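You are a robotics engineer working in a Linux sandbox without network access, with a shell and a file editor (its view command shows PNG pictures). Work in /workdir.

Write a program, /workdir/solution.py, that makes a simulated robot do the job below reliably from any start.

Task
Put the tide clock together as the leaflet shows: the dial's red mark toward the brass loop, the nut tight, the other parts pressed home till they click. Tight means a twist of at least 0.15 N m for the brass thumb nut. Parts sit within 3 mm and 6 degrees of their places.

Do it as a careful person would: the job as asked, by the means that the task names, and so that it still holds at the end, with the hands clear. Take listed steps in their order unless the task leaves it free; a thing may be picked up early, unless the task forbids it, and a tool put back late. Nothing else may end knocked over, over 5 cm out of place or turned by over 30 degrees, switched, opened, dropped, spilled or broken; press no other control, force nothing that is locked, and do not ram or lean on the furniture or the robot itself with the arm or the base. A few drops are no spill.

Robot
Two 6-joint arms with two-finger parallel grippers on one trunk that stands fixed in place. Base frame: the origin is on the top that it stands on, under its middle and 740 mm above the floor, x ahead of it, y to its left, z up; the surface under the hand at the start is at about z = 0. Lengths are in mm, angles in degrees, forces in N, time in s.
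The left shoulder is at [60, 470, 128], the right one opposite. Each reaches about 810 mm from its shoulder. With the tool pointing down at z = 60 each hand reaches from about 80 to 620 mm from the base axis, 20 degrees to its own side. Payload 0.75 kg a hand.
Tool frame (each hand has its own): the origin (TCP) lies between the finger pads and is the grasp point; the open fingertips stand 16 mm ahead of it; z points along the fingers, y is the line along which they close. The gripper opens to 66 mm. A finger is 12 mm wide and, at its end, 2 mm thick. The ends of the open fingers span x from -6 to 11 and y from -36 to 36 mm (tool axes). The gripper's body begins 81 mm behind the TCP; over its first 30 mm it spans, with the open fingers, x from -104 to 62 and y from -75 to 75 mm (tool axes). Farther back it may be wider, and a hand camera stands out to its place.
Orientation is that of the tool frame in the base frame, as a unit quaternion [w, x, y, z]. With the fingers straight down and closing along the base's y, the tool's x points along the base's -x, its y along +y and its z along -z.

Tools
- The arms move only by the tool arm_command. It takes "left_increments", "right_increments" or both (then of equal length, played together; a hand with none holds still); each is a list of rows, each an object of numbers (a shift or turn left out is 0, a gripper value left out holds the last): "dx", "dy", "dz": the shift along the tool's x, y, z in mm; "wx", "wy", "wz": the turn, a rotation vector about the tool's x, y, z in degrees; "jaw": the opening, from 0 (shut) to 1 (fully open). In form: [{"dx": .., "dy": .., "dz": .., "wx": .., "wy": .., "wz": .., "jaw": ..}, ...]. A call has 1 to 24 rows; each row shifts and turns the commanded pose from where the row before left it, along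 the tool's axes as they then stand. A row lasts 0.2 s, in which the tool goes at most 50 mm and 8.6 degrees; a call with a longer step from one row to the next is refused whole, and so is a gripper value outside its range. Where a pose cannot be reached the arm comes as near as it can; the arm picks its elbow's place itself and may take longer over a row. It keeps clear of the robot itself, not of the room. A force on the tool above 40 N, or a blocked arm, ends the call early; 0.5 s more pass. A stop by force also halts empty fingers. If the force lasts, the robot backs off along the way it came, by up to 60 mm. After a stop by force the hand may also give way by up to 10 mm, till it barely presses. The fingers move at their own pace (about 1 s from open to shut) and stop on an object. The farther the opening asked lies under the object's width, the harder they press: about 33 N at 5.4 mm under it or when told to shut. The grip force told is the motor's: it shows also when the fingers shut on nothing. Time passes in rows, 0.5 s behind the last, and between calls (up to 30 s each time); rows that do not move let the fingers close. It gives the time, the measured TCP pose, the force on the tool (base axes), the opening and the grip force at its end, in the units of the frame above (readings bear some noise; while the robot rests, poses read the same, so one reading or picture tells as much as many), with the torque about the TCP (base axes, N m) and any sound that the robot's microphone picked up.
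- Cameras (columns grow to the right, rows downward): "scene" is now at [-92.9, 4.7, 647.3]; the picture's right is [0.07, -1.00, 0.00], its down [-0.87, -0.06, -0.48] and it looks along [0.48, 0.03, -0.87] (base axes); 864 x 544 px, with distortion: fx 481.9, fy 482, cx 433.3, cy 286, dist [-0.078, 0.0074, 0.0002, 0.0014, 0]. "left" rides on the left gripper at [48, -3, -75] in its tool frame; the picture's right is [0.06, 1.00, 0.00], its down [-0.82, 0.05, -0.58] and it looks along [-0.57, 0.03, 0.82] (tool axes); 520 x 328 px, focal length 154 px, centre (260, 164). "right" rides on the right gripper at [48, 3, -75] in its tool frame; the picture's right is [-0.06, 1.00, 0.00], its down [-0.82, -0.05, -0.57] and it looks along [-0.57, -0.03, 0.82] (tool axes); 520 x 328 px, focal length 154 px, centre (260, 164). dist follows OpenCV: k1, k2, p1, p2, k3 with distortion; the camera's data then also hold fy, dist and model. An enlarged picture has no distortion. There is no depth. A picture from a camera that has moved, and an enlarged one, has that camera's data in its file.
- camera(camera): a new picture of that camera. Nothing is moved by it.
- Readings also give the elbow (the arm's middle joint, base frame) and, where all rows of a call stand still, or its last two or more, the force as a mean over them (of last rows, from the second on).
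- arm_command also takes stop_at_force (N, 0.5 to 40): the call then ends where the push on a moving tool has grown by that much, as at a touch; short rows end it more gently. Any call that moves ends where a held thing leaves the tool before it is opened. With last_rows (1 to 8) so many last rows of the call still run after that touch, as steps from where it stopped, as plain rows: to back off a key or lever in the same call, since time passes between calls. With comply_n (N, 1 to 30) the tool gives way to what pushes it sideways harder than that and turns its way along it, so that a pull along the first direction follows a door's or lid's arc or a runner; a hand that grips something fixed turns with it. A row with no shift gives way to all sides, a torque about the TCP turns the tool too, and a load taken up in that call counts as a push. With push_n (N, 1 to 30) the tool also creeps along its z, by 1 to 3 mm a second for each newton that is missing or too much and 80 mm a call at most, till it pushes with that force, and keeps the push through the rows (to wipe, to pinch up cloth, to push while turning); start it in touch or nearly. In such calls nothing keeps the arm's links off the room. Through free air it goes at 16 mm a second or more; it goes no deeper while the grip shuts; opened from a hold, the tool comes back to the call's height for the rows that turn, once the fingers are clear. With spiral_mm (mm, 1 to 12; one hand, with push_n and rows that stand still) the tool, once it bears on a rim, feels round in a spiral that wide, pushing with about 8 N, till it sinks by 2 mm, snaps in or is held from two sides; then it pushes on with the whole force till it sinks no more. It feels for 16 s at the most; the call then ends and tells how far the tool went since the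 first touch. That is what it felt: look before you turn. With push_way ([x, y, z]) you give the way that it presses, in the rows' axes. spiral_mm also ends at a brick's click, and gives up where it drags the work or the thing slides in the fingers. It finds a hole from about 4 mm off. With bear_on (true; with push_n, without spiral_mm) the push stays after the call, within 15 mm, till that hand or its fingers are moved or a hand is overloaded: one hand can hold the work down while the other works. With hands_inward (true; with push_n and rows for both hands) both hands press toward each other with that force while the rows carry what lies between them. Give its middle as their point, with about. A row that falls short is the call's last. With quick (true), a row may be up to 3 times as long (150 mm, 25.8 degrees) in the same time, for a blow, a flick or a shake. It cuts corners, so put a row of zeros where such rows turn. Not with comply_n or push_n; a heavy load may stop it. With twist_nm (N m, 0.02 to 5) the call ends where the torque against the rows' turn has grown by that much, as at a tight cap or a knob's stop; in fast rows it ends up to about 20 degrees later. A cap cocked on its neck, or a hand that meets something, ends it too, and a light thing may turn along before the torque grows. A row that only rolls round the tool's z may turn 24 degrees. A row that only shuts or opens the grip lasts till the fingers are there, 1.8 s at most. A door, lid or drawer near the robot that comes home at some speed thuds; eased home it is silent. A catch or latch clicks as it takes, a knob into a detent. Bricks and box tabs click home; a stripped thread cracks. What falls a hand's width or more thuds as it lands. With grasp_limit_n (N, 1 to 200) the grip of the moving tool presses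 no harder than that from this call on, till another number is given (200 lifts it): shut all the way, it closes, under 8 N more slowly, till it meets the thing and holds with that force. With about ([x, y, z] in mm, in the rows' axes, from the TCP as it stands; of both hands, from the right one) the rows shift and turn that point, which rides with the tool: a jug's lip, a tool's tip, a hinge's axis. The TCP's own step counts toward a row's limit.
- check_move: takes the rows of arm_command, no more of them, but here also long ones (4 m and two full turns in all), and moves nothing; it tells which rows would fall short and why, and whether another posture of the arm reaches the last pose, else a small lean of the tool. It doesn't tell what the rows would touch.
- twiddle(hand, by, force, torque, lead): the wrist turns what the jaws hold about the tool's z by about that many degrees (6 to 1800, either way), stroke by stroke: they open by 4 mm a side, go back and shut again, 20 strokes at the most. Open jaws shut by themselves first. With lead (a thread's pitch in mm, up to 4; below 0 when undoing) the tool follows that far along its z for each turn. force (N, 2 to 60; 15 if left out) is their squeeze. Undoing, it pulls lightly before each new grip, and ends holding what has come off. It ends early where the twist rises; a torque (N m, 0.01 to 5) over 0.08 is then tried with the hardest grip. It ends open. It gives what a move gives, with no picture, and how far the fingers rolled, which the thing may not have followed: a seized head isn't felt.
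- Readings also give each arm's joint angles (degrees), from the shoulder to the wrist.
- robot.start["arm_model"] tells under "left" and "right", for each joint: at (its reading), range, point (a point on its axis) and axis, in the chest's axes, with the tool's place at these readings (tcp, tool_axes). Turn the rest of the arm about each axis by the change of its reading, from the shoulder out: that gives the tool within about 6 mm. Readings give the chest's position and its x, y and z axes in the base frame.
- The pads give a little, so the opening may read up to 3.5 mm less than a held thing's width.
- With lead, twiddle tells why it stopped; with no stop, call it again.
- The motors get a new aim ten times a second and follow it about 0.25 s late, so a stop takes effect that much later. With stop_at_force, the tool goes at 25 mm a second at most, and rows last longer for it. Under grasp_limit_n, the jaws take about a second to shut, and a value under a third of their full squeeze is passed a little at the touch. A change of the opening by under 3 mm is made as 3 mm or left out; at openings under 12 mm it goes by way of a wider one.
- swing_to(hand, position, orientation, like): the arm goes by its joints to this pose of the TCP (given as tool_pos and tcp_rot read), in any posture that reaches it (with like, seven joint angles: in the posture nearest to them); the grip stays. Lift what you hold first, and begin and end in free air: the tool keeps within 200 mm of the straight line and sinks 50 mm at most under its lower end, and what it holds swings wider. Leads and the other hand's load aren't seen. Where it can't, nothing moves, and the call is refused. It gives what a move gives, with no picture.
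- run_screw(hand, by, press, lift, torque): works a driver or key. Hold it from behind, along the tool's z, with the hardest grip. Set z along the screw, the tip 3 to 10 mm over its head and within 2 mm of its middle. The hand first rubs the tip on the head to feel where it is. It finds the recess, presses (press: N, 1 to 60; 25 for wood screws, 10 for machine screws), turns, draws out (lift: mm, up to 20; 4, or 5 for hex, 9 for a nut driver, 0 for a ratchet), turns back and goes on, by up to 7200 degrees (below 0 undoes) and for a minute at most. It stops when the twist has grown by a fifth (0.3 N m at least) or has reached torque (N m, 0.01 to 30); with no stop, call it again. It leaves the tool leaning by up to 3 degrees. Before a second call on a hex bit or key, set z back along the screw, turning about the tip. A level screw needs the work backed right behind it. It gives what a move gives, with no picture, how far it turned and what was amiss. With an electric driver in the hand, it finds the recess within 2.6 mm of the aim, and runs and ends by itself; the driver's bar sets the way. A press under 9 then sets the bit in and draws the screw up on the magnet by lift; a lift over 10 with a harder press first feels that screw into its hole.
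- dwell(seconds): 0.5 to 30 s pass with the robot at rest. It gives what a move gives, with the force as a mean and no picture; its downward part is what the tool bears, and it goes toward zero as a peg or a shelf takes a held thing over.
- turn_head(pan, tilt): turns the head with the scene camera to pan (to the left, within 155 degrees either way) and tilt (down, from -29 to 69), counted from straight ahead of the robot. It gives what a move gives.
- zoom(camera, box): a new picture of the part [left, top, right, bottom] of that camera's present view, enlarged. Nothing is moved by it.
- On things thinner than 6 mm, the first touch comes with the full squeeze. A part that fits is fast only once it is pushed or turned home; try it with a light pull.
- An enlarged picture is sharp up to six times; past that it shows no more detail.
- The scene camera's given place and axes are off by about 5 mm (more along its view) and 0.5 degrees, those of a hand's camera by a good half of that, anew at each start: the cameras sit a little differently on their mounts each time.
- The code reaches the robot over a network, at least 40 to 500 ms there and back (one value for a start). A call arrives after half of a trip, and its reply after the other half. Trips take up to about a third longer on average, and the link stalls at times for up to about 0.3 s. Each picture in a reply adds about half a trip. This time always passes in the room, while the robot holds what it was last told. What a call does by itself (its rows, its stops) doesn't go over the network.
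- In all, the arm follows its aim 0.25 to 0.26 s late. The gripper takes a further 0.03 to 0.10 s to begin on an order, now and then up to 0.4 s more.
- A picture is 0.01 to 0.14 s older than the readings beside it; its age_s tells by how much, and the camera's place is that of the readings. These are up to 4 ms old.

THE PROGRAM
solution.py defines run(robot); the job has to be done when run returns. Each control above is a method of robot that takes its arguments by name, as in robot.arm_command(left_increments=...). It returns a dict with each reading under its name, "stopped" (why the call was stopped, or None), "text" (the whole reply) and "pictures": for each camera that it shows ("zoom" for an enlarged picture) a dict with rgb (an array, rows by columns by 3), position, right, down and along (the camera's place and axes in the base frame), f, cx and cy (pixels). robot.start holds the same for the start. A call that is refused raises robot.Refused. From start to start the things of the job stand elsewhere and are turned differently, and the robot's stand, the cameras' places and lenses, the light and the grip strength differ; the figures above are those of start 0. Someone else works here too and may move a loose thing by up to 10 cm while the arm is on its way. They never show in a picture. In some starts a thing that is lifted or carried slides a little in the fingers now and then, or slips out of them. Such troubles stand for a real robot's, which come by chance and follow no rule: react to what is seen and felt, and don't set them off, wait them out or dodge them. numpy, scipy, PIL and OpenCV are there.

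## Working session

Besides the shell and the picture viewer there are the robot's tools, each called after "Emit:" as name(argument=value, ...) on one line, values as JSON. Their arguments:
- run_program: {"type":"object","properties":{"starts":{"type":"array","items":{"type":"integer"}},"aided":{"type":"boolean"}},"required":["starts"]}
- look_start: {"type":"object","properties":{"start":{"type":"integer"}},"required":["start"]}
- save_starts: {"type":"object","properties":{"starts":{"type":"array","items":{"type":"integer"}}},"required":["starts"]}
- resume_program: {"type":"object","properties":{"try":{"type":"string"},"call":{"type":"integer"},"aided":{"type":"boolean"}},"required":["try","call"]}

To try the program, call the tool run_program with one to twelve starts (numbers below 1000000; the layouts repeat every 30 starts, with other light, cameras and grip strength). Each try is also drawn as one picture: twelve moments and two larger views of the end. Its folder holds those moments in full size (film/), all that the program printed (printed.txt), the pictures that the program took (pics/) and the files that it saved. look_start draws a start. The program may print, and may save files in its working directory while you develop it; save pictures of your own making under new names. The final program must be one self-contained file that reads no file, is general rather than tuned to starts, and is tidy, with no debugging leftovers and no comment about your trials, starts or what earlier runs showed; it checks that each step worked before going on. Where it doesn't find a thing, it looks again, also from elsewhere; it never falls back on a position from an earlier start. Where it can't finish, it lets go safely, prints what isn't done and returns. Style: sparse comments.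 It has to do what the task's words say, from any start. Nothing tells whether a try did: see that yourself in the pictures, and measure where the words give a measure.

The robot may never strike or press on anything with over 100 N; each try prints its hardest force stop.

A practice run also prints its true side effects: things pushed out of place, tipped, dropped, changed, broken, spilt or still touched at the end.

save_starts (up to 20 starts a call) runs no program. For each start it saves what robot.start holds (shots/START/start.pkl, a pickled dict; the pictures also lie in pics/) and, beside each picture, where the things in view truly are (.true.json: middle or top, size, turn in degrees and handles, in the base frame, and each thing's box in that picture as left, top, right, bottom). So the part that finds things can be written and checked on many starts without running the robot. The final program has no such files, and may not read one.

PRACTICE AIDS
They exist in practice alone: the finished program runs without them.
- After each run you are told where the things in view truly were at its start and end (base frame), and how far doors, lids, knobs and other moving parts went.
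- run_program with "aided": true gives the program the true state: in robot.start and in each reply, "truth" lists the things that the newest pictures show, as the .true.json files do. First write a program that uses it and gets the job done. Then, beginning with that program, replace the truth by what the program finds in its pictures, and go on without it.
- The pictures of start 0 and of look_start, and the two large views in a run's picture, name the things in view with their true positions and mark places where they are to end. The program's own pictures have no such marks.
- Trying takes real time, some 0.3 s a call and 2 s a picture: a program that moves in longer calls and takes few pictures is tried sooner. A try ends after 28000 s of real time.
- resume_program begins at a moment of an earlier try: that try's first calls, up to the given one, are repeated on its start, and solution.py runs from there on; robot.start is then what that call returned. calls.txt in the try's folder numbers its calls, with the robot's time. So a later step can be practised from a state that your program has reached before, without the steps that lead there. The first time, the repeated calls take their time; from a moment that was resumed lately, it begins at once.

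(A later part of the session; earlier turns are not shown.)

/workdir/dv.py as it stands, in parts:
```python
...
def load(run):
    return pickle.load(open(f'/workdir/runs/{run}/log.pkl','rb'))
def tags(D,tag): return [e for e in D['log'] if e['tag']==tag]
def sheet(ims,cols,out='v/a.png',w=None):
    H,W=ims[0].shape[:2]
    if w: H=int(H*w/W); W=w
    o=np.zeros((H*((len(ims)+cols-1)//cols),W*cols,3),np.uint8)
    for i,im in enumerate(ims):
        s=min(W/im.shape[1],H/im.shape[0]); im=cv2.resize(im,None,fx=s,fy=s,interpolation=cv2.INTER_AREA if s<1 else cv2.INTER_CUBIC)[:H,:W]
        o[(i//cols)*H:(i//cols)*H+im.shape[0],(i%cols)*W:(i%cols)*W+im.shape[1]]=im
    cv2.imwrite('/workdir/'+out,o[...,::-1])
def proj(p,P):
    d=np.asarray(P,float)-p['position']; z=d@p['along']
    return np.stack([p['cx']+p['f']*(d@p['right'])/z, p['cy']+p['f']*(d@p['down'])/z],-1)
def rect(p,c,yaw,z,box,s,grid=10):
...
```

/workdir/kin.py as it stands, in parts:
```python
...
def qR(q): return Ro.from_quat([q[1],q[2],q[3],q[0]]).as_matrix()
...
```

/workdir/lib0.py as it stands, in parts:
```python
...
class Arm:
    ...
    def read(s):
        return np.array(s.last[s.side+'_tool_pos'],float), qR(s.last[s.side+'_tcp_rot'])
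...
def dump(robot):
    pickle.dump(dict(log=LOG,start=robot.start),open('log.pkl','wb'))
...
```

View /workdir/v/a.png

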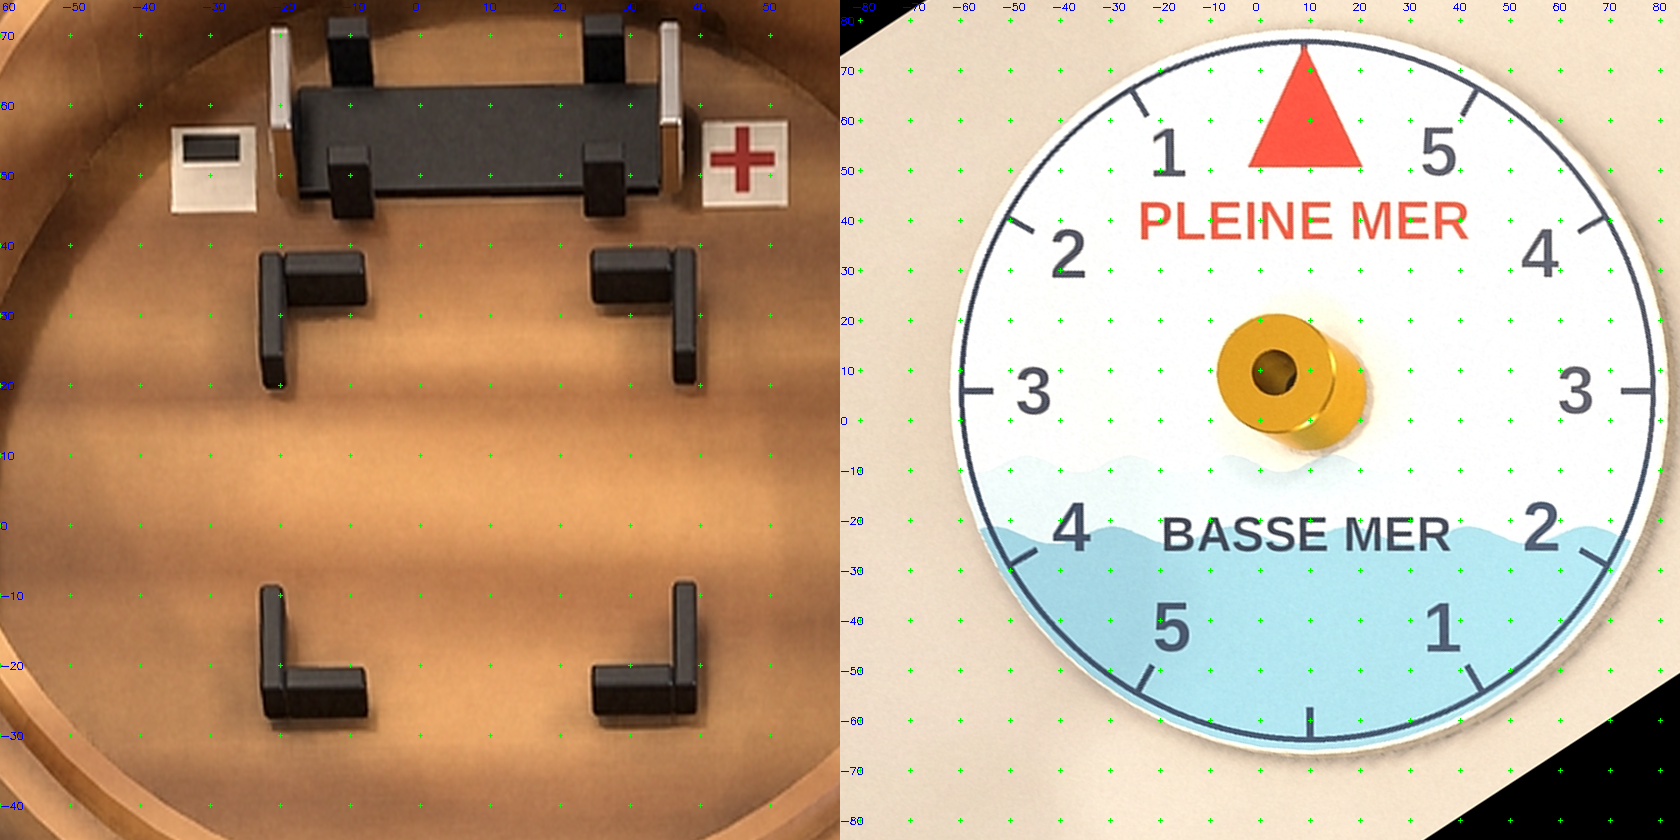

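View /workdir/v/b.png

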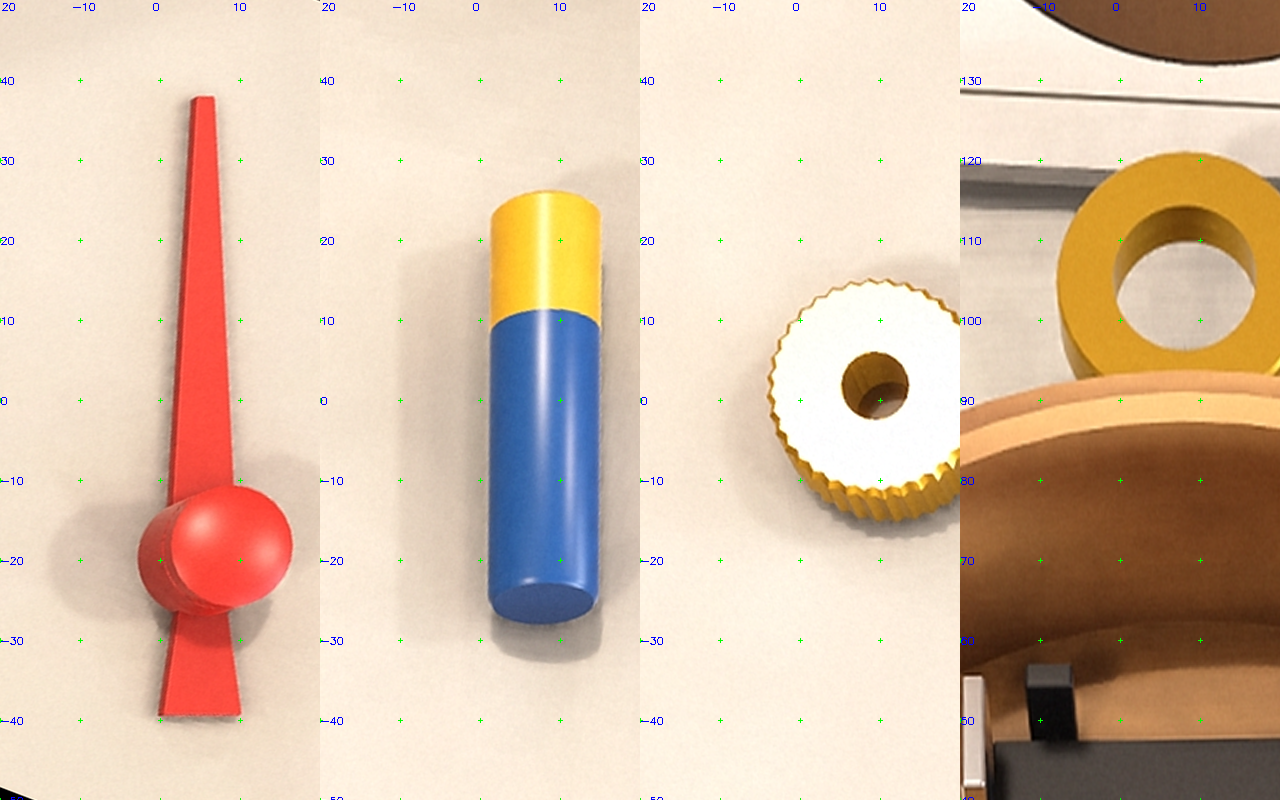

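View /workdir/v/c.png

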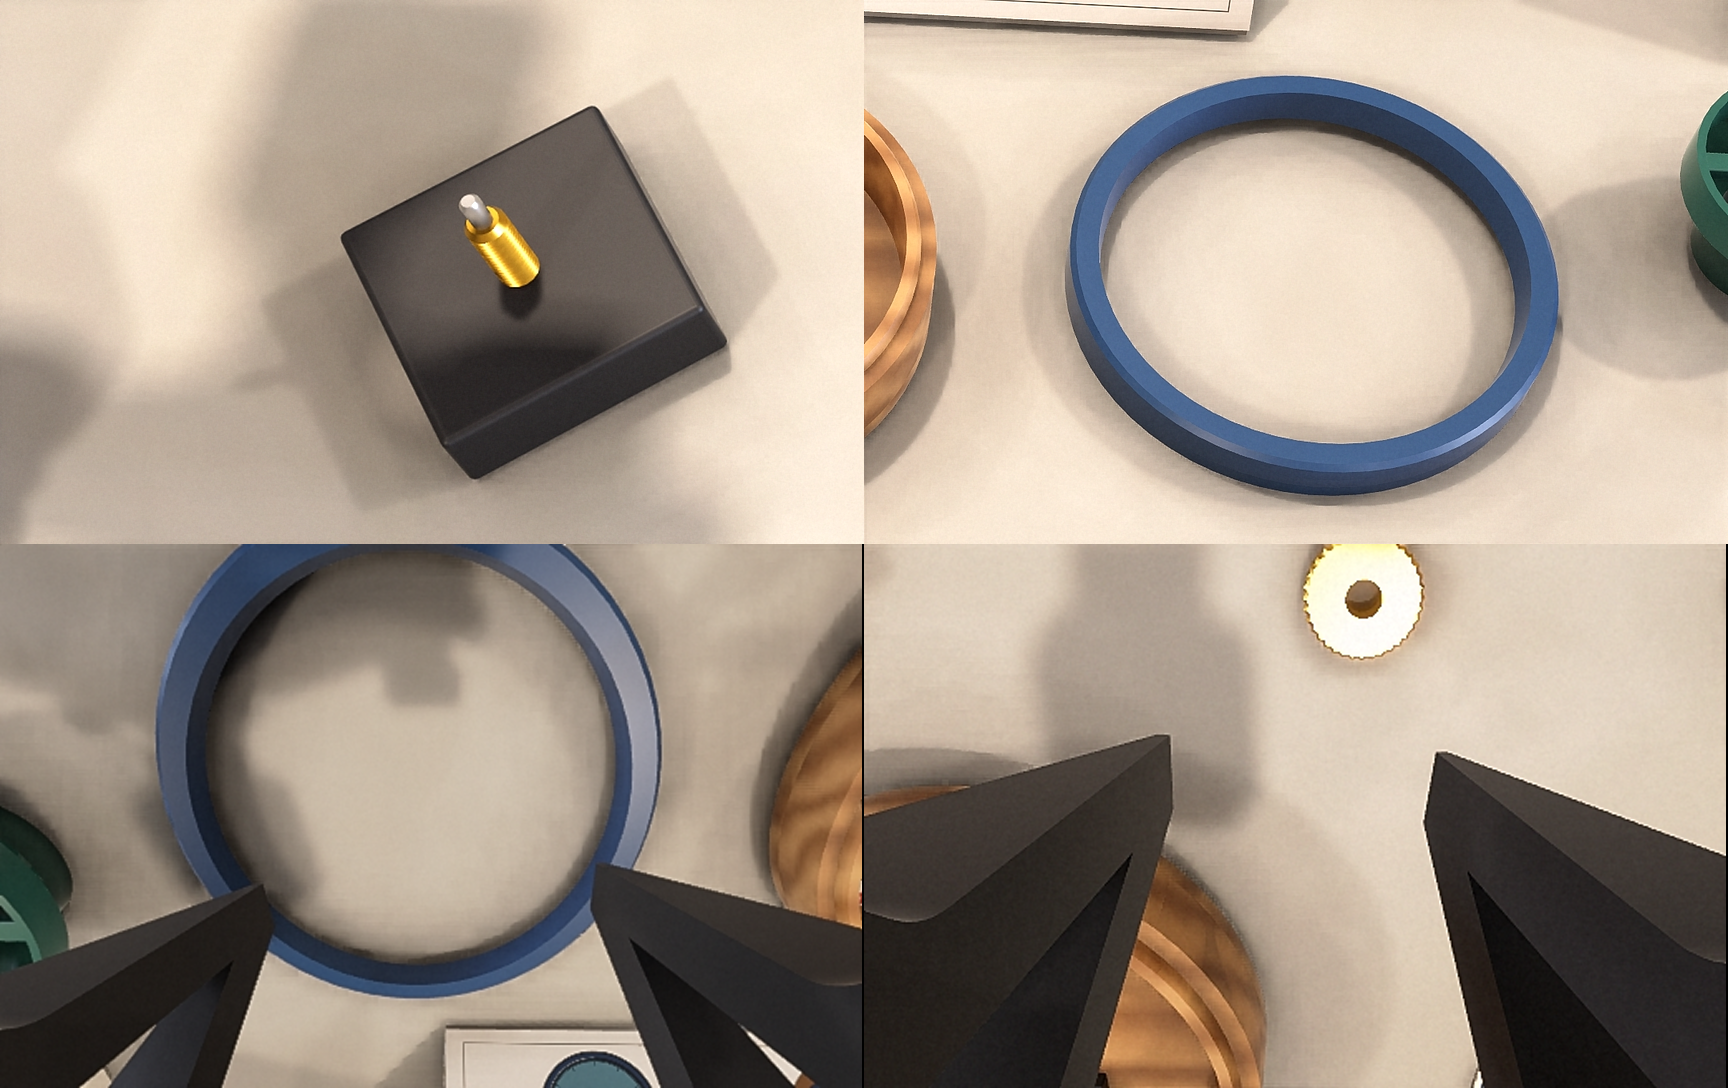

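```bash
cd /workdir; mkdir -p src; cat > src/a_geom.py <<'EOF'
"""Puts the tide clock together: cell, movement, dial, nut, hand, rim."""
import cv2
import numpy as np
from scipy.spatial.transform import Rotation

X, Y, Z = np.eye(3)


def rot(v):
    return cv2.Rodrigues(np.asarray(v, float))[0]


def rotvec(R):
    return Rotation.from_matrix(R).as_rotvec()


def frame(p=(0, 0, 0), R=None, yaw=0.0):
    T = np.eye(4)
    T[:3, :3] = rot(Z * np.radians(yaw)) if R is None else R
    T[:3, 3] = p
    return T


def inv(T):
    return frame(-T[:3, :3].T @ T[:3, 3], T[:3, :3].T)


def apply(T, P):
    return np.asarray(P, float) @ T[:3, :3].T + T[:3, 3]


def nudged(T, d):
    """T shifted by d[:3] and turned by d[3:] about its own origin, in base axes."""
    return frame(T[:3, 3] + d[:3], rot(d[3:]) @ T[:3, :3])


def offset(A, B):
    """The nudge that takes B to A."""
    return np.r_[A[:3, 3] - B[:3, 3], rotvec(A[:3, :3] @ B[:3, :3].T)]


def raised(T, dz):
    return frame(T[:3, 3] + Z * dz, T[:3, :3])


def yaw_of(T):
    return np.degrees(np.arctan2(T[1, 0] - T[0, 1], T[0, 0] + T[1, 1]))


def tilt_of(T):
    return np.degrees(np.arccos(np.clip(T[2, 2], -1, 1)))


def wrap(angle, period=360.0):
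    return (angle + period / 2) % period - period / 2


def unit(v):
    return v / np.maximum(np.linalg.norm(v, axis=-1, keepdims=True), 1e-12)


def spread(xy, z, tilt, yaw):
    return np.r_[xy, xy, z, np.radians([tilt, tilt, yaw])]

EOF
cat > src/b_shape.py <<'EOF'

# ---------------------------------------------------------------- edge models

# What the inner side of an edge looks like beside its outer side.
DARK, LIGHT, RED, BLUE, GOLD, WARM, ANY = range(7)


class Shape:
    """Edge samples and upright solids of a part, in the part's own frame."""

    def __init__(self):
        self.rows, self.rods, self.blocks, self.tubes = [], [], [], []
        self.table = None

    def add(self, P, along, out, n1, n2, kind, drawn):
        P = np.atleast_2d(P)
        cols = [np.broadcast_to(v, P.shape) for v in (P, along, out, n1, n2)]
        self.rows.append(np.hstack(cols + [np.tile([kind, drawn], (len(P), 1))]))
        self.table = None

    def line(self, a, b, out, kind, n, faces=None):
        a, b = np.array(a, float), np.array(b, float)
        s = (np.arange(n)[:, None] + 1.0) / (n + 1)
        self.add(a + s * (b - a), unit(b - a), out, *(faces or (Z, Z)), kind, faces is None)

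    def polygon(self, corners, z, kind, n):
        """A flat outline, counter-clockwise."""
        for a, b in zip(corners, corners[1:] + corners[:1]):
            self.line((*a, z), (*b, z), unit(np.array([b[1] - a[1], a[0] - b[0], 0.0])), kind, n)

    def circle(self, r, centre, kind, n, side=1, face=1, drawn=False, axis=Z):
        """A cylinder's rim: side -1 for a bore, face -1 for its lower end."""
        a = (np.arange(n)[:, None] + 0.5) * 2 * np.pi / n
        u = np.roll(axis, 1)
        radial = np.cos(a) * u + np.sin(a) * np.cross(axis, u)
        out = side * radial + (0 if drawn else face * axis)
        self.add(centre + r * radial, np.cross(axis, radial), out, face * axis, side * radial, kind, drawn)

    def rod(self, r, a, b, kind, n):
        self.rods.append((r, np.array(a, float), np.array(b, float), kind, n))

    def block(self, lo, hi, kind=None, n=(3, 3, 1)):
        lo, hi = np.minimum(lo, hi), np.maximum(lo, hi)
        self.blocks.append((lo, hi))
        if kind is None:
            return
        for i in range(3):
            j, k = (i + 1) % 3, (i + 2) % 3
            for sj in (-1, 1):
                for sk in (-1, 1):
                    a = lo.astype(float)
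                    a[j], a[k] = (hi if sj > 0 else lo)[j], (hi if sk > 0 else lo)[k]
                    b = a.copy()
                    b[i] = hi[i]
                    faces = sj * np.eye(3)[j], sk * np.eye(3)[k]
                    self.line(a, b, faces[0] + faces[1], kind, n[i], faces)

    def tube(self, r_in, r_out, z0, z1):
        self.tubes.append((r_in, r_out, z0, z1))

    def hides(self, P, eye, margin=0.0):
        ray = eye - P
        ray[:, 2] = np.maximum(ray[:, 2], 1e-3)
        hidden = np.zeros(len(P), bool)

        def crossing(z0, z1):
            h = np.linspace(z0, z1, 2 + int((z1 - z0) / 1.5))[:, None] - P[:, 2]
            return P[:, :2] + (h / ray[:, 2])[..., None] * ray[:, :2], h > 0.5

        for lo, hi in self.blocks:
            xy, above = crossing(lo[2], hi[2])
            hidden |= (above & ((xy > lo[:2] - margin) & (xy < hi[:2] + margin)).all(-1)).any(0)
        for r_in, r_out, z0, z1 in self.tubes:
            xy, above = crossing(z0, z1)
            r = np.linalg.norm(xy, axis=-1)
            hidden |= (above & (r > r_in - margin - (r_in == 0)) & (r < r_out + margin)).any(0)
        return hidden

    def samples(self, eye):
        """Points, tangents, outward directions, kinds, and which of them show from eye."""
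        if self.table is None:
            self.table = np.vstack(self.rows)
        rows = [self.table]
        for r, a, b, kind, n in self.rods:
            axis = unit(b - a)
            to_eye = eye - a - axis * ((eye - a) @ axis)
            c = min(r / np.linalg.norm(to_eye), 1.0)
            for side in (-1, 1):
                out = c * unit(to_eye) + side * np.sqrt(1 - c * c) * np.cross(axis, unit(to_eye))
                P = a + (np.arange(n)[:, None] + 1.0) / (n + 1) * (b - a) + r * out
                rows.append(np.hstack([P, np.tile(np.r_[axis, out, to_eye, to_eye, kind, 1], (n, 1))]))
        t = np.vstack(rows)
        P, sight = t[:, :3], eye - t[:, :3]
        f1, f2 = (t[:, 9:12] * sight).sum(1) > 0, (t[:, 12:15] * sight).sum(1) > 0
        shows = np.where(t[:, 16] > 0, f1, f1 != f2) & ~self.hides(P, eye, -0.25)
        return P, t[:, 3:6], t[:, 6:9], t[:, 15].astype(int), shows

EOF
cat > src/d_view.py <<'EOF'

# ---------------------------------------------------------------- pictures

CHANNELS = np.array([[-1 / 3, -1 / 3, -1 / 3], [1 / 3, 1 / 3, 1 / 3], [1, -0.5, -0.5],
                     [-1, 0, 1], [0.3, 0.7, -1], [1, 0, -1]], np.float32)


def camera_pose(pic):
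    R = np.array([pic["right"], pic["down"], pic["along"]], float).T
    return frame(pic["position"], Rotation.from_matrix(R).as_matrix())


class View:
    """A picture, with the best known pose of its camera and what stands in the way."""

    def __init__(self, pic, T=None):
        self.rgb = np.asarray(pic["rgb"], np.float32)
        self.h, self.w = self.rgb.shape[:2]
        self.f = np.array([pic["f"], pic.get("fy", pic["f"])])
        self.centre = np.array([pic["cx"], pic["cy"]]) - 0.5
        self.dist = pic.get("dist")
        self.T = camera_pose(pic) if T is None else T
        self.mask = np.zeros((self.h, self.w), np.uint8)
        self.smooth = cv2.GaussianBlur(self.rgb, (0, 0), 0.7)

    def project(self, P):
        C = apply(inv(self.T), P)
        xy = C[..., :2] / np.maximum(C[..., 2:], 1e-3)
        if self.dist is not None:
            k1, k2, p1, p2 = self.dist[:4]
            x, y = np.clip(xy[..., 0], -2, 2), np.clip(xy[..., 1], -2, 2)
            r2 = x * x + y * y
            g = 1 + k1 * r2 + k2 * r2 * r2
            xy = np.stack([x * g + 2 * p1 * x * y + p2 * (r2 + 2 * x * x),
                           y * g + 2 * p2 * x * y + p1 * (r2 + 2 * y * y)], -1)
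        return xy * self.f + self.centre

    def scale(self, p):
        """Pixels per mm at p."""
        return self.f[0] / max(apply(inv(self.T), p)[2], 20.0)

    def free(self, uv, border=3):
        u, v = np.round(uv).astype(int).T
        inside = (u >= border) & (u < self.w - border) & (v >= border) & (v < self.h - border)
        return inside & (self.mask[v.clip(0, self.h - 1), u.clip(0, self.w - 1)] == 0)

    def blank(self, P):
        """Leaves out the convex hull of the points P."""
        uv = self.project(P).clip(-20000, 20000)
        cv2.fillConvexPoly(self.mask, cv2.convexHull(np.round(uv).astype(np.int32)), 1)

    def outline(self, shape, T, others=()):
        """The visible samples of a shape at T: base points, pixels, outward normals, kinds."""
        eye = self.T[:3, 3]
        P, along, out, kind, shows = shape.samples(apply(inv(T), eye))
        P, along, out = apply(T, P), along @ T[:3, :3].T, out @ T[:3, :3].T
        for other, To in others:
            shows &= ~other.hides(apply(inv(To), P), apply(inv(To), eye), 1.0)
        uv = self.project(P)
        normal = unit(self.project(P + 0.1 * along) - uv)[:, ::-1] * [1, -1]
        normal *= np.where(((self.project(P + 0.1 * out) - uv) * normal).sum(1) < 0, -1, 1)[:, None]
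        keep = np.flatnonzero(shows & self.free(uv))
        return P[keep], uv[keep], normal[keep], kind[keep], keep

    def edges(self, uv, normal, kind, radius):
        """For each sample, the distance along its normal to the best edge, and that edge's worth."""
        s = np.arange(-np.ceil(radius) - 3, np.ceil(radius) + 3.1, 0.5)
        line = uv[:, None] + s[None, :, None] * normal[:, None]
        tangent = (normal[:, ::-1] * [1, -1])[:, None]
        rgb = sum(cv2.remap(self.smooth, (line + k * tangent).astype(np.float32), None,
                            cv2.INTER_LINEAR, borderMode=cv2.BORDER_REPLICATE) for k in (-1.5, 0, 1.5)) / 3
        lg = np.log(rgb + 14)
        step = lg[:, :-6] - lg[:, 6:]
        signed = np.einsum("nsc,nc->ns", step, CHANNELS[np.minimum(kind, WARM)])
        strength = np.where((kind == ANY)[:, None], 0.7 * np.linalg.norm(step, axis=2), signed)
        slope = np.linalg.norm(rgb[:, 2:-4] - rgb[:, 4:-2], axis=2)
        s = s[3:-3]
        mid = slope[:, 1:-1]
        peak = (mid >= slope[:, :-2]) & (mid > slope[:, 2:])
        worth = np.tanh(np.maximum(strength[:, 1:-1] - 0.04, 0) / 0.3) * peak
        i = np.argmax(worth * np.exp(-0.7 * (s[1:-1] / radius) ** 2), axis=1)
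        n = np.arange(len(uv))
        a, b, c = slope[n, i], slope[n, i + 1], slope[n, i + 2]
        fine = np.clip(0.5 * (a - c) / np.minimum(a - 2 * b + c, -1e-6), -0.5, 0.5)
        return s[i + 1] + 0.5 * fine, worth[n, i]

    def jacobian(self, P, normal, origin):
        """Pixels along the normals for a nudge of the points P about origin."""
        uv = self.project(P)
        g = np.stack([((self.project(P + 0.05 * e) - uv) * normal).sum(1) / 0.05 for e in np.eye(3)], 1)
        return np.hstack([g, np.cross(P - origin, g)])


class Fit:
    def __init__(self, T, info=None, support=0.0, count=0):
        self.T, self.support, self.count = T, support, count
        self.info = np.zeros((6, 6)) if info is None else info


def search(view, shape, T, reach, yaws=(0.0,), others=()):
    """Slides the outline over the picture; gives the best level shift and turn of T, and its score."""
    px = view.scale(T[:3, 3])
    k = min(1.0, 0.9 / px, 45 / (reach * px))
    small = cv2.resize(view.rgb, None, fx=k, fy=k, interpolation=cv2.INTER_AREA)
    lg = np.log(cv2.GaussianBlur(small, (0, 0), 0.9) + 14)
    n = int(np.ceil(reach * px * k))
    gx, gy = (np.pad(cv2.Sobel(lg, cv2.CV_32F, *d) * 0.4, ((n, n + 1), (n, n + 1), (0, 0))) for d in ((1, 0), (0, 1)))
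    best = (-1.0, T)
    for yaw in yaws:
        Ty = nudged(T, np.r_[0, 0, 0, 0, 0, np.radians(yaw)])
        _, uv, normal, kind, _ = view.outline(shape, Ty, others)
        if len(uv) < 8:
            continue
        pick = np.unique(np.linspace(0, len(uv) - 1, 160).astype(int))
        total = np.zeros((2 * n + 1, 2 * n + 1), np.float32)
        for (u, v), (nu, nv), kd in zip(np.round((uv[pick] + 0.5) * k - 0.5).astype(int),
                                        normal[pick].astype(np.float32), kind[pick]):
            box = np.s_[v:v + 2 * n + 1, u:u + 2 * n + 1]
            g = -nu * gx[box] - nv * gy[box]
            total += np.tanh((0.5 * np.sqrt((g * g).sum(2)) if kd == ANY else g @ CHANNELS[kd]) / 0.3)
        v, u = np.unravel_index(np.argmax(total), total.shape)
        if total[v, u] / len(pick) > best[0]:
            middle = apply(Ty, np.zeros(3))
            aim = view.project(middle) + (np.array([u, v]) - n) / k
            for _ in range(3):
                here = view.project(middle)
                J = np.stack([view.project(middle + e) - here for e in (X, Y)], 1)
                middle[:2] += np.linalg.solve(J, aim - here)
            best = (total[v, u] / len(pick), frame(middle, Ty[:3, :3]))
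    return best[1], best[0]


def fit(views, shape, T, sigma, others=(), radii=(3.0, 1.8, 1.0, 0.6), prior=None):
    """Draws a shape onto the edges in the views, starting at T; sigma says how well prior is known."""
    prior = T if prior is None else prior
    stiff = np.diag(1 / np.asarray(sigma) ** 2)
    for radius in radii:
        found = []
        for view in views:
            P, uv, normal, kind, _ = view.outline(shape, T, others)
            if len(P):
                px = view.scale(T[:3, 3])
                r = max(radius * px, 2.0)
                d, worth = view.edges(uv, normal, kind, r)
                noise = np.hypot(0.35, 0.07 * px)
                J = view.jacobian(P, normal, T[:3, 3])
                found.append(np.c_[J / noise, d / noise, worth, np.full(len(d), r / noise)])
        if sum(map(len, found)) < 8:
            return Fit(T)
        rows = np.vstack(found)
        J, d, worth, r = rows[:, :6], rows[:, 6], rows[:, 7], rows[:, 8]
        share = min(0.5, 40 / len(d))
        step = np.zeros(6)
        for width in (0.6, 0.45, 0.3, 0.3):
            w = share * worth / (1 + ((d - J @ step) / np.maximum(width * r, 1.5)) ** 2) ** 2
            info = J.T @ (w[:, None] * J)
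            step = np.linalg.solve(info + stiff, J.T @ (w * d) + stiff @ offset(prior, T))
        T = nudged(T, step)
    return Fit(T, info, np.mean((np.abs(d - J @ step) < 3) & (worth > 0.15)), len(d))

EOF
cat > devshapes.py <<'EOF'
DIM=dict(
 case=dict(R=85,zs=36,Rl=79,Ri=75,zt=41,zf=6,bi=28,bo=31.6,ba=16,bh=12,hy=51,hx=26,hw=7,hz=8,px=18.3,pw=3,pi=7.3,po=10.4,ph=16,lx=38.5,ly=48,ls=6,loopy=99,loopR=16,loopr=9,loopz=25,loop0=19),
 dial=dict(z=2,ro=70.7,ri=69.6,ty=46,tx=11.5,tt=70,R=12,H=12,r=4.5),
 nut=dict(R=13.7,H=8,r=4.3,Ht=7.7),
 cell=dict(R=7,x0=-25,x1=24,xm=10),
 hand=dict(R=7.5,H=10.5,t=1.2,yt=58,wt=1.2,wb=4.5,yb=-20,we=5,wn=3),
 movement=dict(a=26.8,h=16,r=4,hb=38,rp=2,hp=46.5),
 rim=dict(R=86,Ri=74,H=18,Ho=16,zi=6),
)
class NS:
    def __init__(s,d): s.__dict__.update(d)
def case(d):
    s=Shape()
    s.tube(d.Ri,d.R,0,d.zs); s.tube(d.Ri,d.Rl,d.zs,d.zt)
    s.circle(d.R,Z*d.zs,WARM,90); s.circle(d.R,Z*0,WARM,90,face=-1)
    s.circle(d.Ri,Z*d.zt,LIGHT,90,side=-1,drawn=True)
    for sx in (-1,1):
        for sy in (-1,1):
            s.block((sx*d.bi,sy*d.ba,d.zf),(sx*d.bo,sy*d.bo,d.bh),DARK,(1,5,1))
            s.block((sx*d.ba,sy*d.bi,d.zf),(sx*d.bo,sy*d.bo,d.bh),DARK,(5,1,1))
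            s.block((sx*(d.px-d.pw),d.hy+sy*d.pi,d.zf),(sx*(d.px+d.pw),d.hy+sy*d.po,d.ph),DARK,(2,1,1))
        s.block((sx*26.3,d.hy-7,d.zf),(sx*29.3,d.hy+7,20))
        s.polygon([(sx*d.lx+a*d.ls,d.ly+b*d.ls) for a,b in ((-1,-1),(1,-1),(1,1),(-1,1))],d.zf,BLUE,4)
    s.block((-d.hx,d.hy-d.hw,d.zf),(d.hx,d.hy+d.hw,d.hz))
    for sy in (-1,1):
        s.line((-14,d.hy+sy*d.hw,d.hz),(14,d.hy+sy*d.hw,d.hz),sy*Y+Z,DARK,8,(Z,sy*Y))
        s.line((-14,d.hy+sy*d.hw,d.zf),(14,d.hy+sy*d.hw,d.zf),sy*Y-Z,DARK,8,(-Z,sy*Y))
    for r,side,n in ((d.loopR,1,28),(d.loopr,-1,16)):
        s.circle(r,np.array([0,d.loopy,d.loopz]),GOLD,n,side); s.circle(r,np.array([0,d.loopy,d.loop0]),GOLD,n,side,-1)
    return s
def dial(d):
    s=Shape(); s.tube(0,73,0,d.z); s.tube(0,d.R,d.z,d.H)
    s.circle(d.ro,Z*d.z,DARK,72,drawn=True); s.circle(d.ri,Z*d.z,DARK,72,side=-1,drawn=True)
    s.polygon([(-d.tx,d.ty),(d.tx,d.ty),(0,d.tt)],d.z,RED,10)
    s.circle(d.R,Z*d.H,GOLD,32); s.circle(d.R,Z*d.z,GOLD,32,face=-1); s.rod(d.R,Z*d.z,Z*d.H,GOLD,2)
    s.circle(d.r,Z*d.H,ANY,16,side=-1,drawn=True)
    return s
def nut(d):
    s=Shape(); s.tube(0,d.R,0,d.H)
    s.circle(d.R,Z*d.Ht,ANY,72); s.circle(d.R,Z*0,ANY,72,face=-1); s.rod(d.R,Z*0,Z*d.H,ANY,2)
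    s.circle(d.r,Z*d.H,ANY,28,side=-1,drawn=True)
    return s
def cell(d):
    s=Shape(); c=Z*7
    s.rod(d.R,c+X*d.x0,c+X*d.xm,BLUE,16); s.rod(d.R,c+X*d.xm,c+X*d.x1,GOLD,7)
    s.circle(d.R,c+X*d.x0,BLUE,24,face=-1,axis=X); s.circle(d.R,c+X*d.x1,GOLD,24,axis=X)
    a=np.linspace(0,2*np.pi,24,endpoint=False)[:,None]; n=np.cos(a)*Y+np.sin(a)*Z
    s.add(c+X*d.xm+d.R*n,np.cross(X,n),X,n,n,BLUE,True)
    return s
def hand(d):
    s=Shape(); s.tube(0,d.R,0,d.H)
    s.circle(d.R,Z*d.H,RED,28); s.circle(d.R,Z*0,RED,28,face=-1); s.rod(d.R,Z*0,Z*d.H,RED,3)
    for sx in (-1,1):
        s.line((sx*d.wb,8,d.t),(sx*d.wt,d.yt,d.t),sx*X,RED,22); s.line((sx*d.wn,-8,d.t),(sx*d.we,d.yb,d.t),sx*X,RED,6)
    s.line((-d.we,d.yb,d.t),(d.we,d.yb,d.t),-Y,RED,6); s.line((-.6,d.yt,d.t),(.6,d.yt,d.t),Y,RED,2)
    return s
def movement(d):
    s=Shape(); s.block((-d.a,-d.a,0),(d.a,d.a,d.h),DARK,(16,16,4)); s.tube(0,d.r,d.h,d.hb); s.tube(0,d.rp,d.hb,d.hp)
    s.rod(d.r,Z*d.h,Z*d.hb,GOLD,8); s.circle(d.r,Z*d.h,GOLD,14,face=-1); s.circle(d.r,Z*d.hb,GOLD,14)
    s.rod(d.rp,Z*(d.hb+2),Z*d.hp,ANY,3); s.circle(d.rp,Z*d.hp,ANY,10)
    return s
def rim(d):
    s=Shape(); s.tube(d.Ri,d.R,d.zi,d.Ho); s.tube(80,d.R,0,d.zi)
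    s.circle(d.R,Z*d.Ho,BLUE,90); s.circle(d.R,Z*0,BLUE,90,face=-1)
    s.circle(d.Ri,Z*d.H,BLUE,90,side=-1); s.circle(d.Ri,Z*d.zi,BLUE,90,side=-1,face=-1)
    return s
def build(name,dim=None): return globals()[name](NS(dim or DIM[name]))
def draw(view,shape,T,others=(),im=None,r=None):
    im=view.rgb.astype(np.uint8).copy() if im is None else im
    P,uv,n,k,_=view.outline(shape,T,others)
    if len(P):
        d,w=view.edges(uv,n,k,r or max(2,0.6*view.scale(T[:3,3])))
        for p,dd,ww in zip(uv,d,w):
            cv2.circle(im,(int(round(p[0]*16)),int(round(p[1]*16))),20,(0,255,0) if ww>.15 and abs(dd)<1.2 else (255,0,255),-1,cv2.LINE_AA,4)
    return im
EOF
cat > dev.py <<'EOF'
import os
from dv import *
for f in ['src/a_geom.py','src/b_shape.py','src/d_view.py','devshapes.py']: exec(open('/workdir/'+f).read())
EOF
cat > t1.py <<'EOF'
from dev import *
import time
D=load('008_start0')
P0=dict(case=frame((356,63.2,0),yaw=-87),dial=frame((378,294,0),yaw=-119),nut=frame((216,166,0)),cell=frame((201,32,0),yaw=15),movement=frame((200,293,0),yaw=37),hand=frame((118,-179,0),yaw=-65)@frame((0,-19,0)),rim=frame((376,-156,0)))
TAG=dict(case=['s_case','s_holder','s_brack','s_loop','holder'],dial=['s_dial','s_hub','dial'],nut=['s_nut','nut'],cell=['s_cell','cell'],movement=['s_mov','mov'],hand=['s_hand','hand'],rim=['s_rim','rim'])
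out={};ims=[]
for name in TAG:
    sh=build(name); out[name]=[]
    es=[e for t in TAG[name] for e in tags(D,t)]
    if name=='case': es+=tags(load('005_start0'),'z2')
    for e in es:
        v=View(e['pic']); t=time.time()
        T,sc=search(v,sh,P0[name],25,(-5,0,5) if name not in('nut','rim') else (0,))
        small=name in('nut','cell','hand')
        sg=spread(10,8,1.5 if small else 4,5)
        F=fit([v],sh,T,sg,radii=(5,3,3,1.8,1,.6))
        d=offset(F.T,P0[name]); print(name,e['tag'],'%.2f %.2f'%(sc,F.support),F.count,d[:3],np.degrees(d[3:]),'%.2fs'%(time.time()-t))
        out[name].append((e['pic'],F.T)); 
        if e is es[0] or e is es[-1]: ims.append(draw(v,sh,F.T))
pickle.dump(out,open('fits0.pkl','wb'))
sheet(ims,4,w=480)
EOF
python3 t1.py
```

```text
case s_case 0.62 0.59 389 [ 10.8   -7.57 -10.61] [-0.43 -2.27  0.08] 0.07s
case s_holder 0.64 0.48 264 [  9.56  -7.64 -11.81] [-0.31 -1.11  0.1 ] 0.07s
case s_brack 0.67 0.56 273 [ 11.07  -7.56 -10.94] [-0.51 -2.28  0.11] 0.07s
case s_loop 0.55 0.40 146 [ 10.69  -8.81 -14.64] [ 1.94 -8.    1.47] 0.06s
case holder 0.45 0.57 191 [ 0.65 -0.31  5.66] [ 0.56 -3.25  1.01] 0.06s
case holder 0.63 0.48 158 [ 3.8   2.04 -5.51] [ -1.02 -11.17  -0.31] 0.06s
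case holder 0.51 0.48 181 [1.94 1.92 4.24] [ 1.28 -1.58  1.12] 0.06s
case holder 0.57 0.56 176 [2.4  0.31 6.24] [0.88 1.25 1.47] 0.06s
case z2 0.70 0.71 353 [4.85 4.84 0.31] [ 2.11 -7.54  1.43] 0.06s
case z2 0.72 0.48 304 [2.36 3.2  1.3 ] [ 2.57 -0.87  1.36] 0.06s
case z2 0.61 0.55 248 [1.96 2.25 2.1 ] [ 1.82 -5.32  0.88] 0.06s
case z2 0.56 0.52 219 [ 1.47  1.97 -1.19] [ 1.46 -8.71  0.88] 0.06s
case z2 0.60 0.54 296 [2.19 1.6  3.85] [ 1.09 -4.14  0.66] 0.06s
case z2 0.56 0.49 302 [3.87 2.97 2.59] [ 0.92 -3.57  1.18] 0.06s
case z2 0.36 0.48 327 [4.22 2.15 3.72] [-0.24 -1.74  1.12] 0.06s
case z2 0.42 0.54 295 [3.64 1.79 3.96] [ 1.81 -0.31  1.08] 0.06s
dial s_dial 0.45 0.84 226 [ 5.63 -8.09 -6.79] [-0.62 -0.48  0.16] 0.03s
dial s_hub 0.47 0.77 208 [ 5.76 -8.03 -6.9 ] [-0.62 -0.45  0.16] 0.03s
dial dial 0.40 0.86 214 [0.64 6.18 5.06] [ 2.03 -1.11  0.45] 0.03s
dial dial 0.37 0.88 202 [2.6  7.54 4.14] [ 1.58 -0.83  0.37] 0.03s
dial dial 0.55 0.90 226 [1.46 3.73 5.15] [ 2.51 -0.9   0.66] 0.03s
nut s_nut 0.74 0.83 104 [ 12.31  -3.92 -22.24] [ 0.75  1.83 -0.21] 0.02s
nut nut 0.85 0.73 104 [ 5.53  1.35 -2.85] [-0.79 -3.06 -0.72] 0.02s
nut nut 0.96 0.91 104 [3.74 2.53 1.91] [ 2.14 -0.69 -0.05] 0.02s
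nut nut 0.88 0.64 104 [ 3.98  2.5  -3.02] [ 3.07 -0.83 -0.36] 0.02s
cell s_cell 0.95 0.82 82 [  8.85  -7.42 -16.31] [-0.09  0.34 -0.47] 0.02s
cell cell 0.99 0.85 82 [1.54 0.25 1.74] [ 0.29 -1.09 -0.03] 0.02s
cell cell 0.98 0.81 81 [ 3.19 -0.05 -0.47] [ 1.14 -3.86  0.91] 0.02s
cell cell 0.99 0.82 80 [ 1.62 -0.46 -0.57] [ 0.47 -1.78  0.27] 0.02s
movement s_mov 0.97 0.89 111 [  8.27  -4.66 -13.16] [ 0.71 -1.17 -0.09] 0.03s
movement mov 0.94 0.82 111 [4.74 4.18 4.04] [ 1.14 -2.7   0.33] 0.02s
movement mov 0.90 0.87 111 [5.42 6.58 4.71] [ 0.44 -1.88 -0.04] 0.02s
movement mov 0.96 0.86 111 [4.68 2.78 4.36] [ 2.9  -1.66 -0.36] 0.02s
hand s_hand 0.92 0.82 98 [ 2.97 -6.2  -3.89] [-0.41  0.01 -0.05] 0.02s
hand hand 0.93 0.93 97 [ 2.15 -9.39  1.28] [-1.85  1.95 -4.8 ] 0.02s
hand hand 0.94 0.87 98 [-1.92 -9.31  2.02] [-1.09  2.03 -4.26] 0.02s
hand hand 0.91 0.94 98 [ 3.55 -4.79  1.17] [-0.57  1.96 -5.47] 0.02s
rim s_rim 0.88 0.68 180 [ 2.36 -7.89 -2.69] [-0.87 -1.06 -0.  ] 0.02s
rim rim 0.82 0.95 165 [-2.23 -6.91 -1.22] [ 0.27  3.02 -0.  ] 0.02s
rim rim 0.57 0.88 169 [-6.7  -7.24 -0.77] [0.36 3.18 0.  ] 0.02s
rim rim 0.81 0.89 160 [-0.51 -1.85 -0.58] [0.39 2.7  0.  ] 0.02s
```

View /workdir/v/a.png

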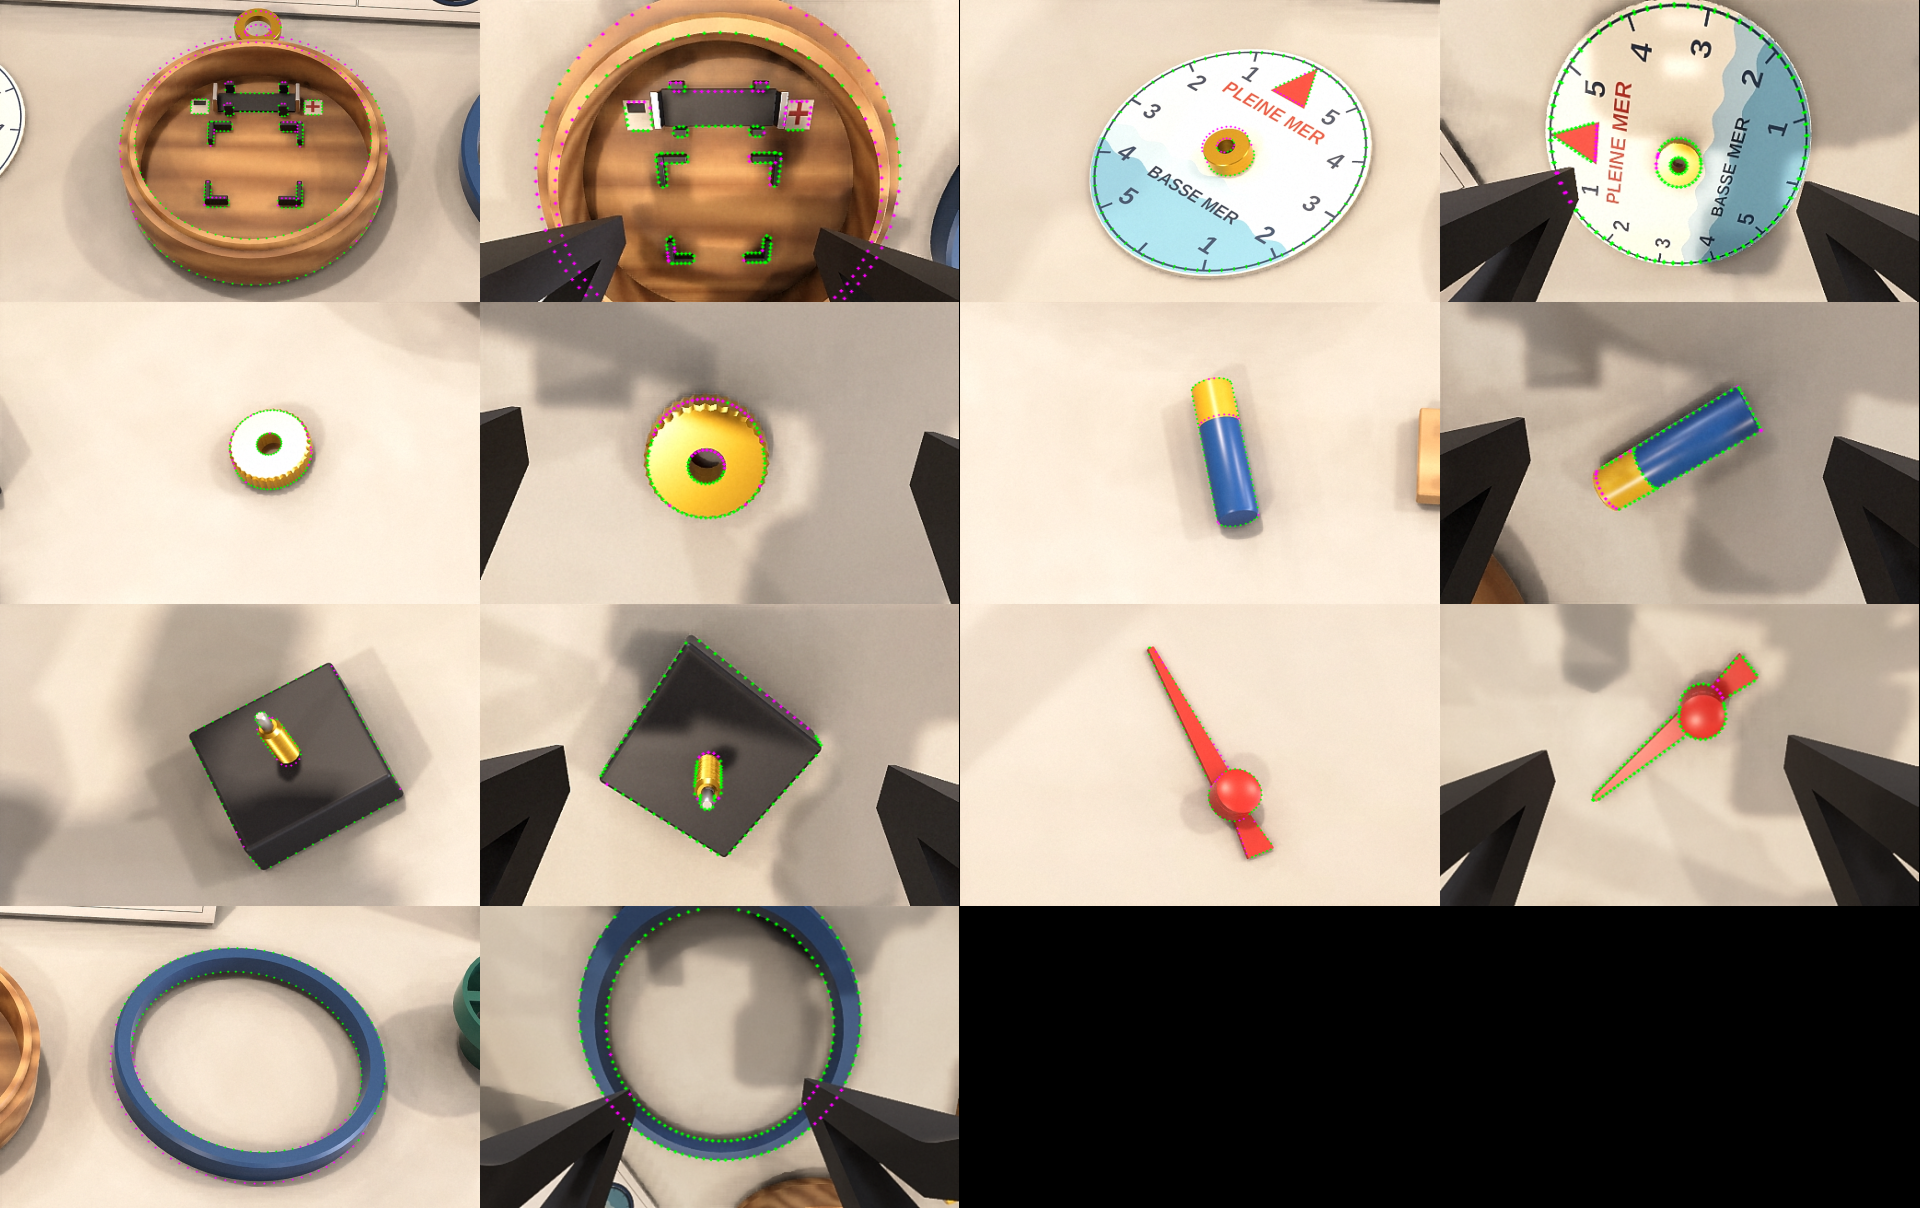

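```bash
cd /workdir
python3 - <<'EOF'
from dev import *
from kin import qR
ims=[]
for side in ['left','right']:
  A=[]
  for s in range(20):
    d=pickle.load(open(f'shots/{s}/start.pkl','rb')); p=d['pictures'][side]
    Tt=frame(d[side+'_tool_pos'],qR(d[side+'_tcp_rot'])); M=inv(Tt)@camera_pose(p)
    A.append(np.r_[M[:3,3],np.degrees(rotvec(M[:3,:3]))])
    if side=='left' and s<4: ims.append(cv2.resize(p['rgb'][100:200,160:360],None,fx=4,fy=4,interpolation=cv2.INTER_CUBIC))
  A=np.array(A); print(A[:6],A.mean(0),A.std(0),sep='\n')
D=load('008_start0')
j=tags(D,'jaw'); print([(e['pic']['f'],e['pic']['cx'],e['pic']['cy']) for e in j[:1]])
sheet(ims,2)
sheet([e['pic']['rgb'] for e in j[:3]+tags(D,'jaw_full')[:3]],3,'v/b.png')
EOF
```

```text
[[ 47.65  -2.62 -75.6  -28.06 -26.57  83.6 ]
 [ 47.4   -2.73 -75.5  -28.17 -26.45  83.6 ]
 [ 47.11  -2.98 -75.7  -28.14 -26.44  83.69]
 [ 47.95  -3.07 -75.69 -28.05 -26.37  83.58]
 [ 47.46  -3.18 -75.69 -28.08 -26.36  83.68]
 [ 47.84  -3.12 -75.4  -28.03 -26.5   83.56]]
[ 47.66  -2.95 -75.58 -28.08 -26.45  83.61]
[0.35 0.21 0.16 0.06 0.07 0.06]
[[ 46.37   3.45 -75.11 -26.92 -28.55  90.21]
 [ 46.52   3.12 -75.   -26.96 -28.49  90.19]
 [ 46.93   2.92 -75.1  -26.87 -28.54  90.28]
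 [ 48.66   3.38 -74.9  -26.89 -28.48  90.15]
 [ 46.98   1.92 -74.38 -26.84 -28.53  90.23]
 [ 48.04   2.07 -74.89 -26.9  -28.57  90.28]]
[ 47.64   2.66 -74.93 -26.88 -28.51  90.22]
[0.85 0.7  0.19 0.07 0.04 0.07]
[(457.8, 260.0, 220.7)]
```

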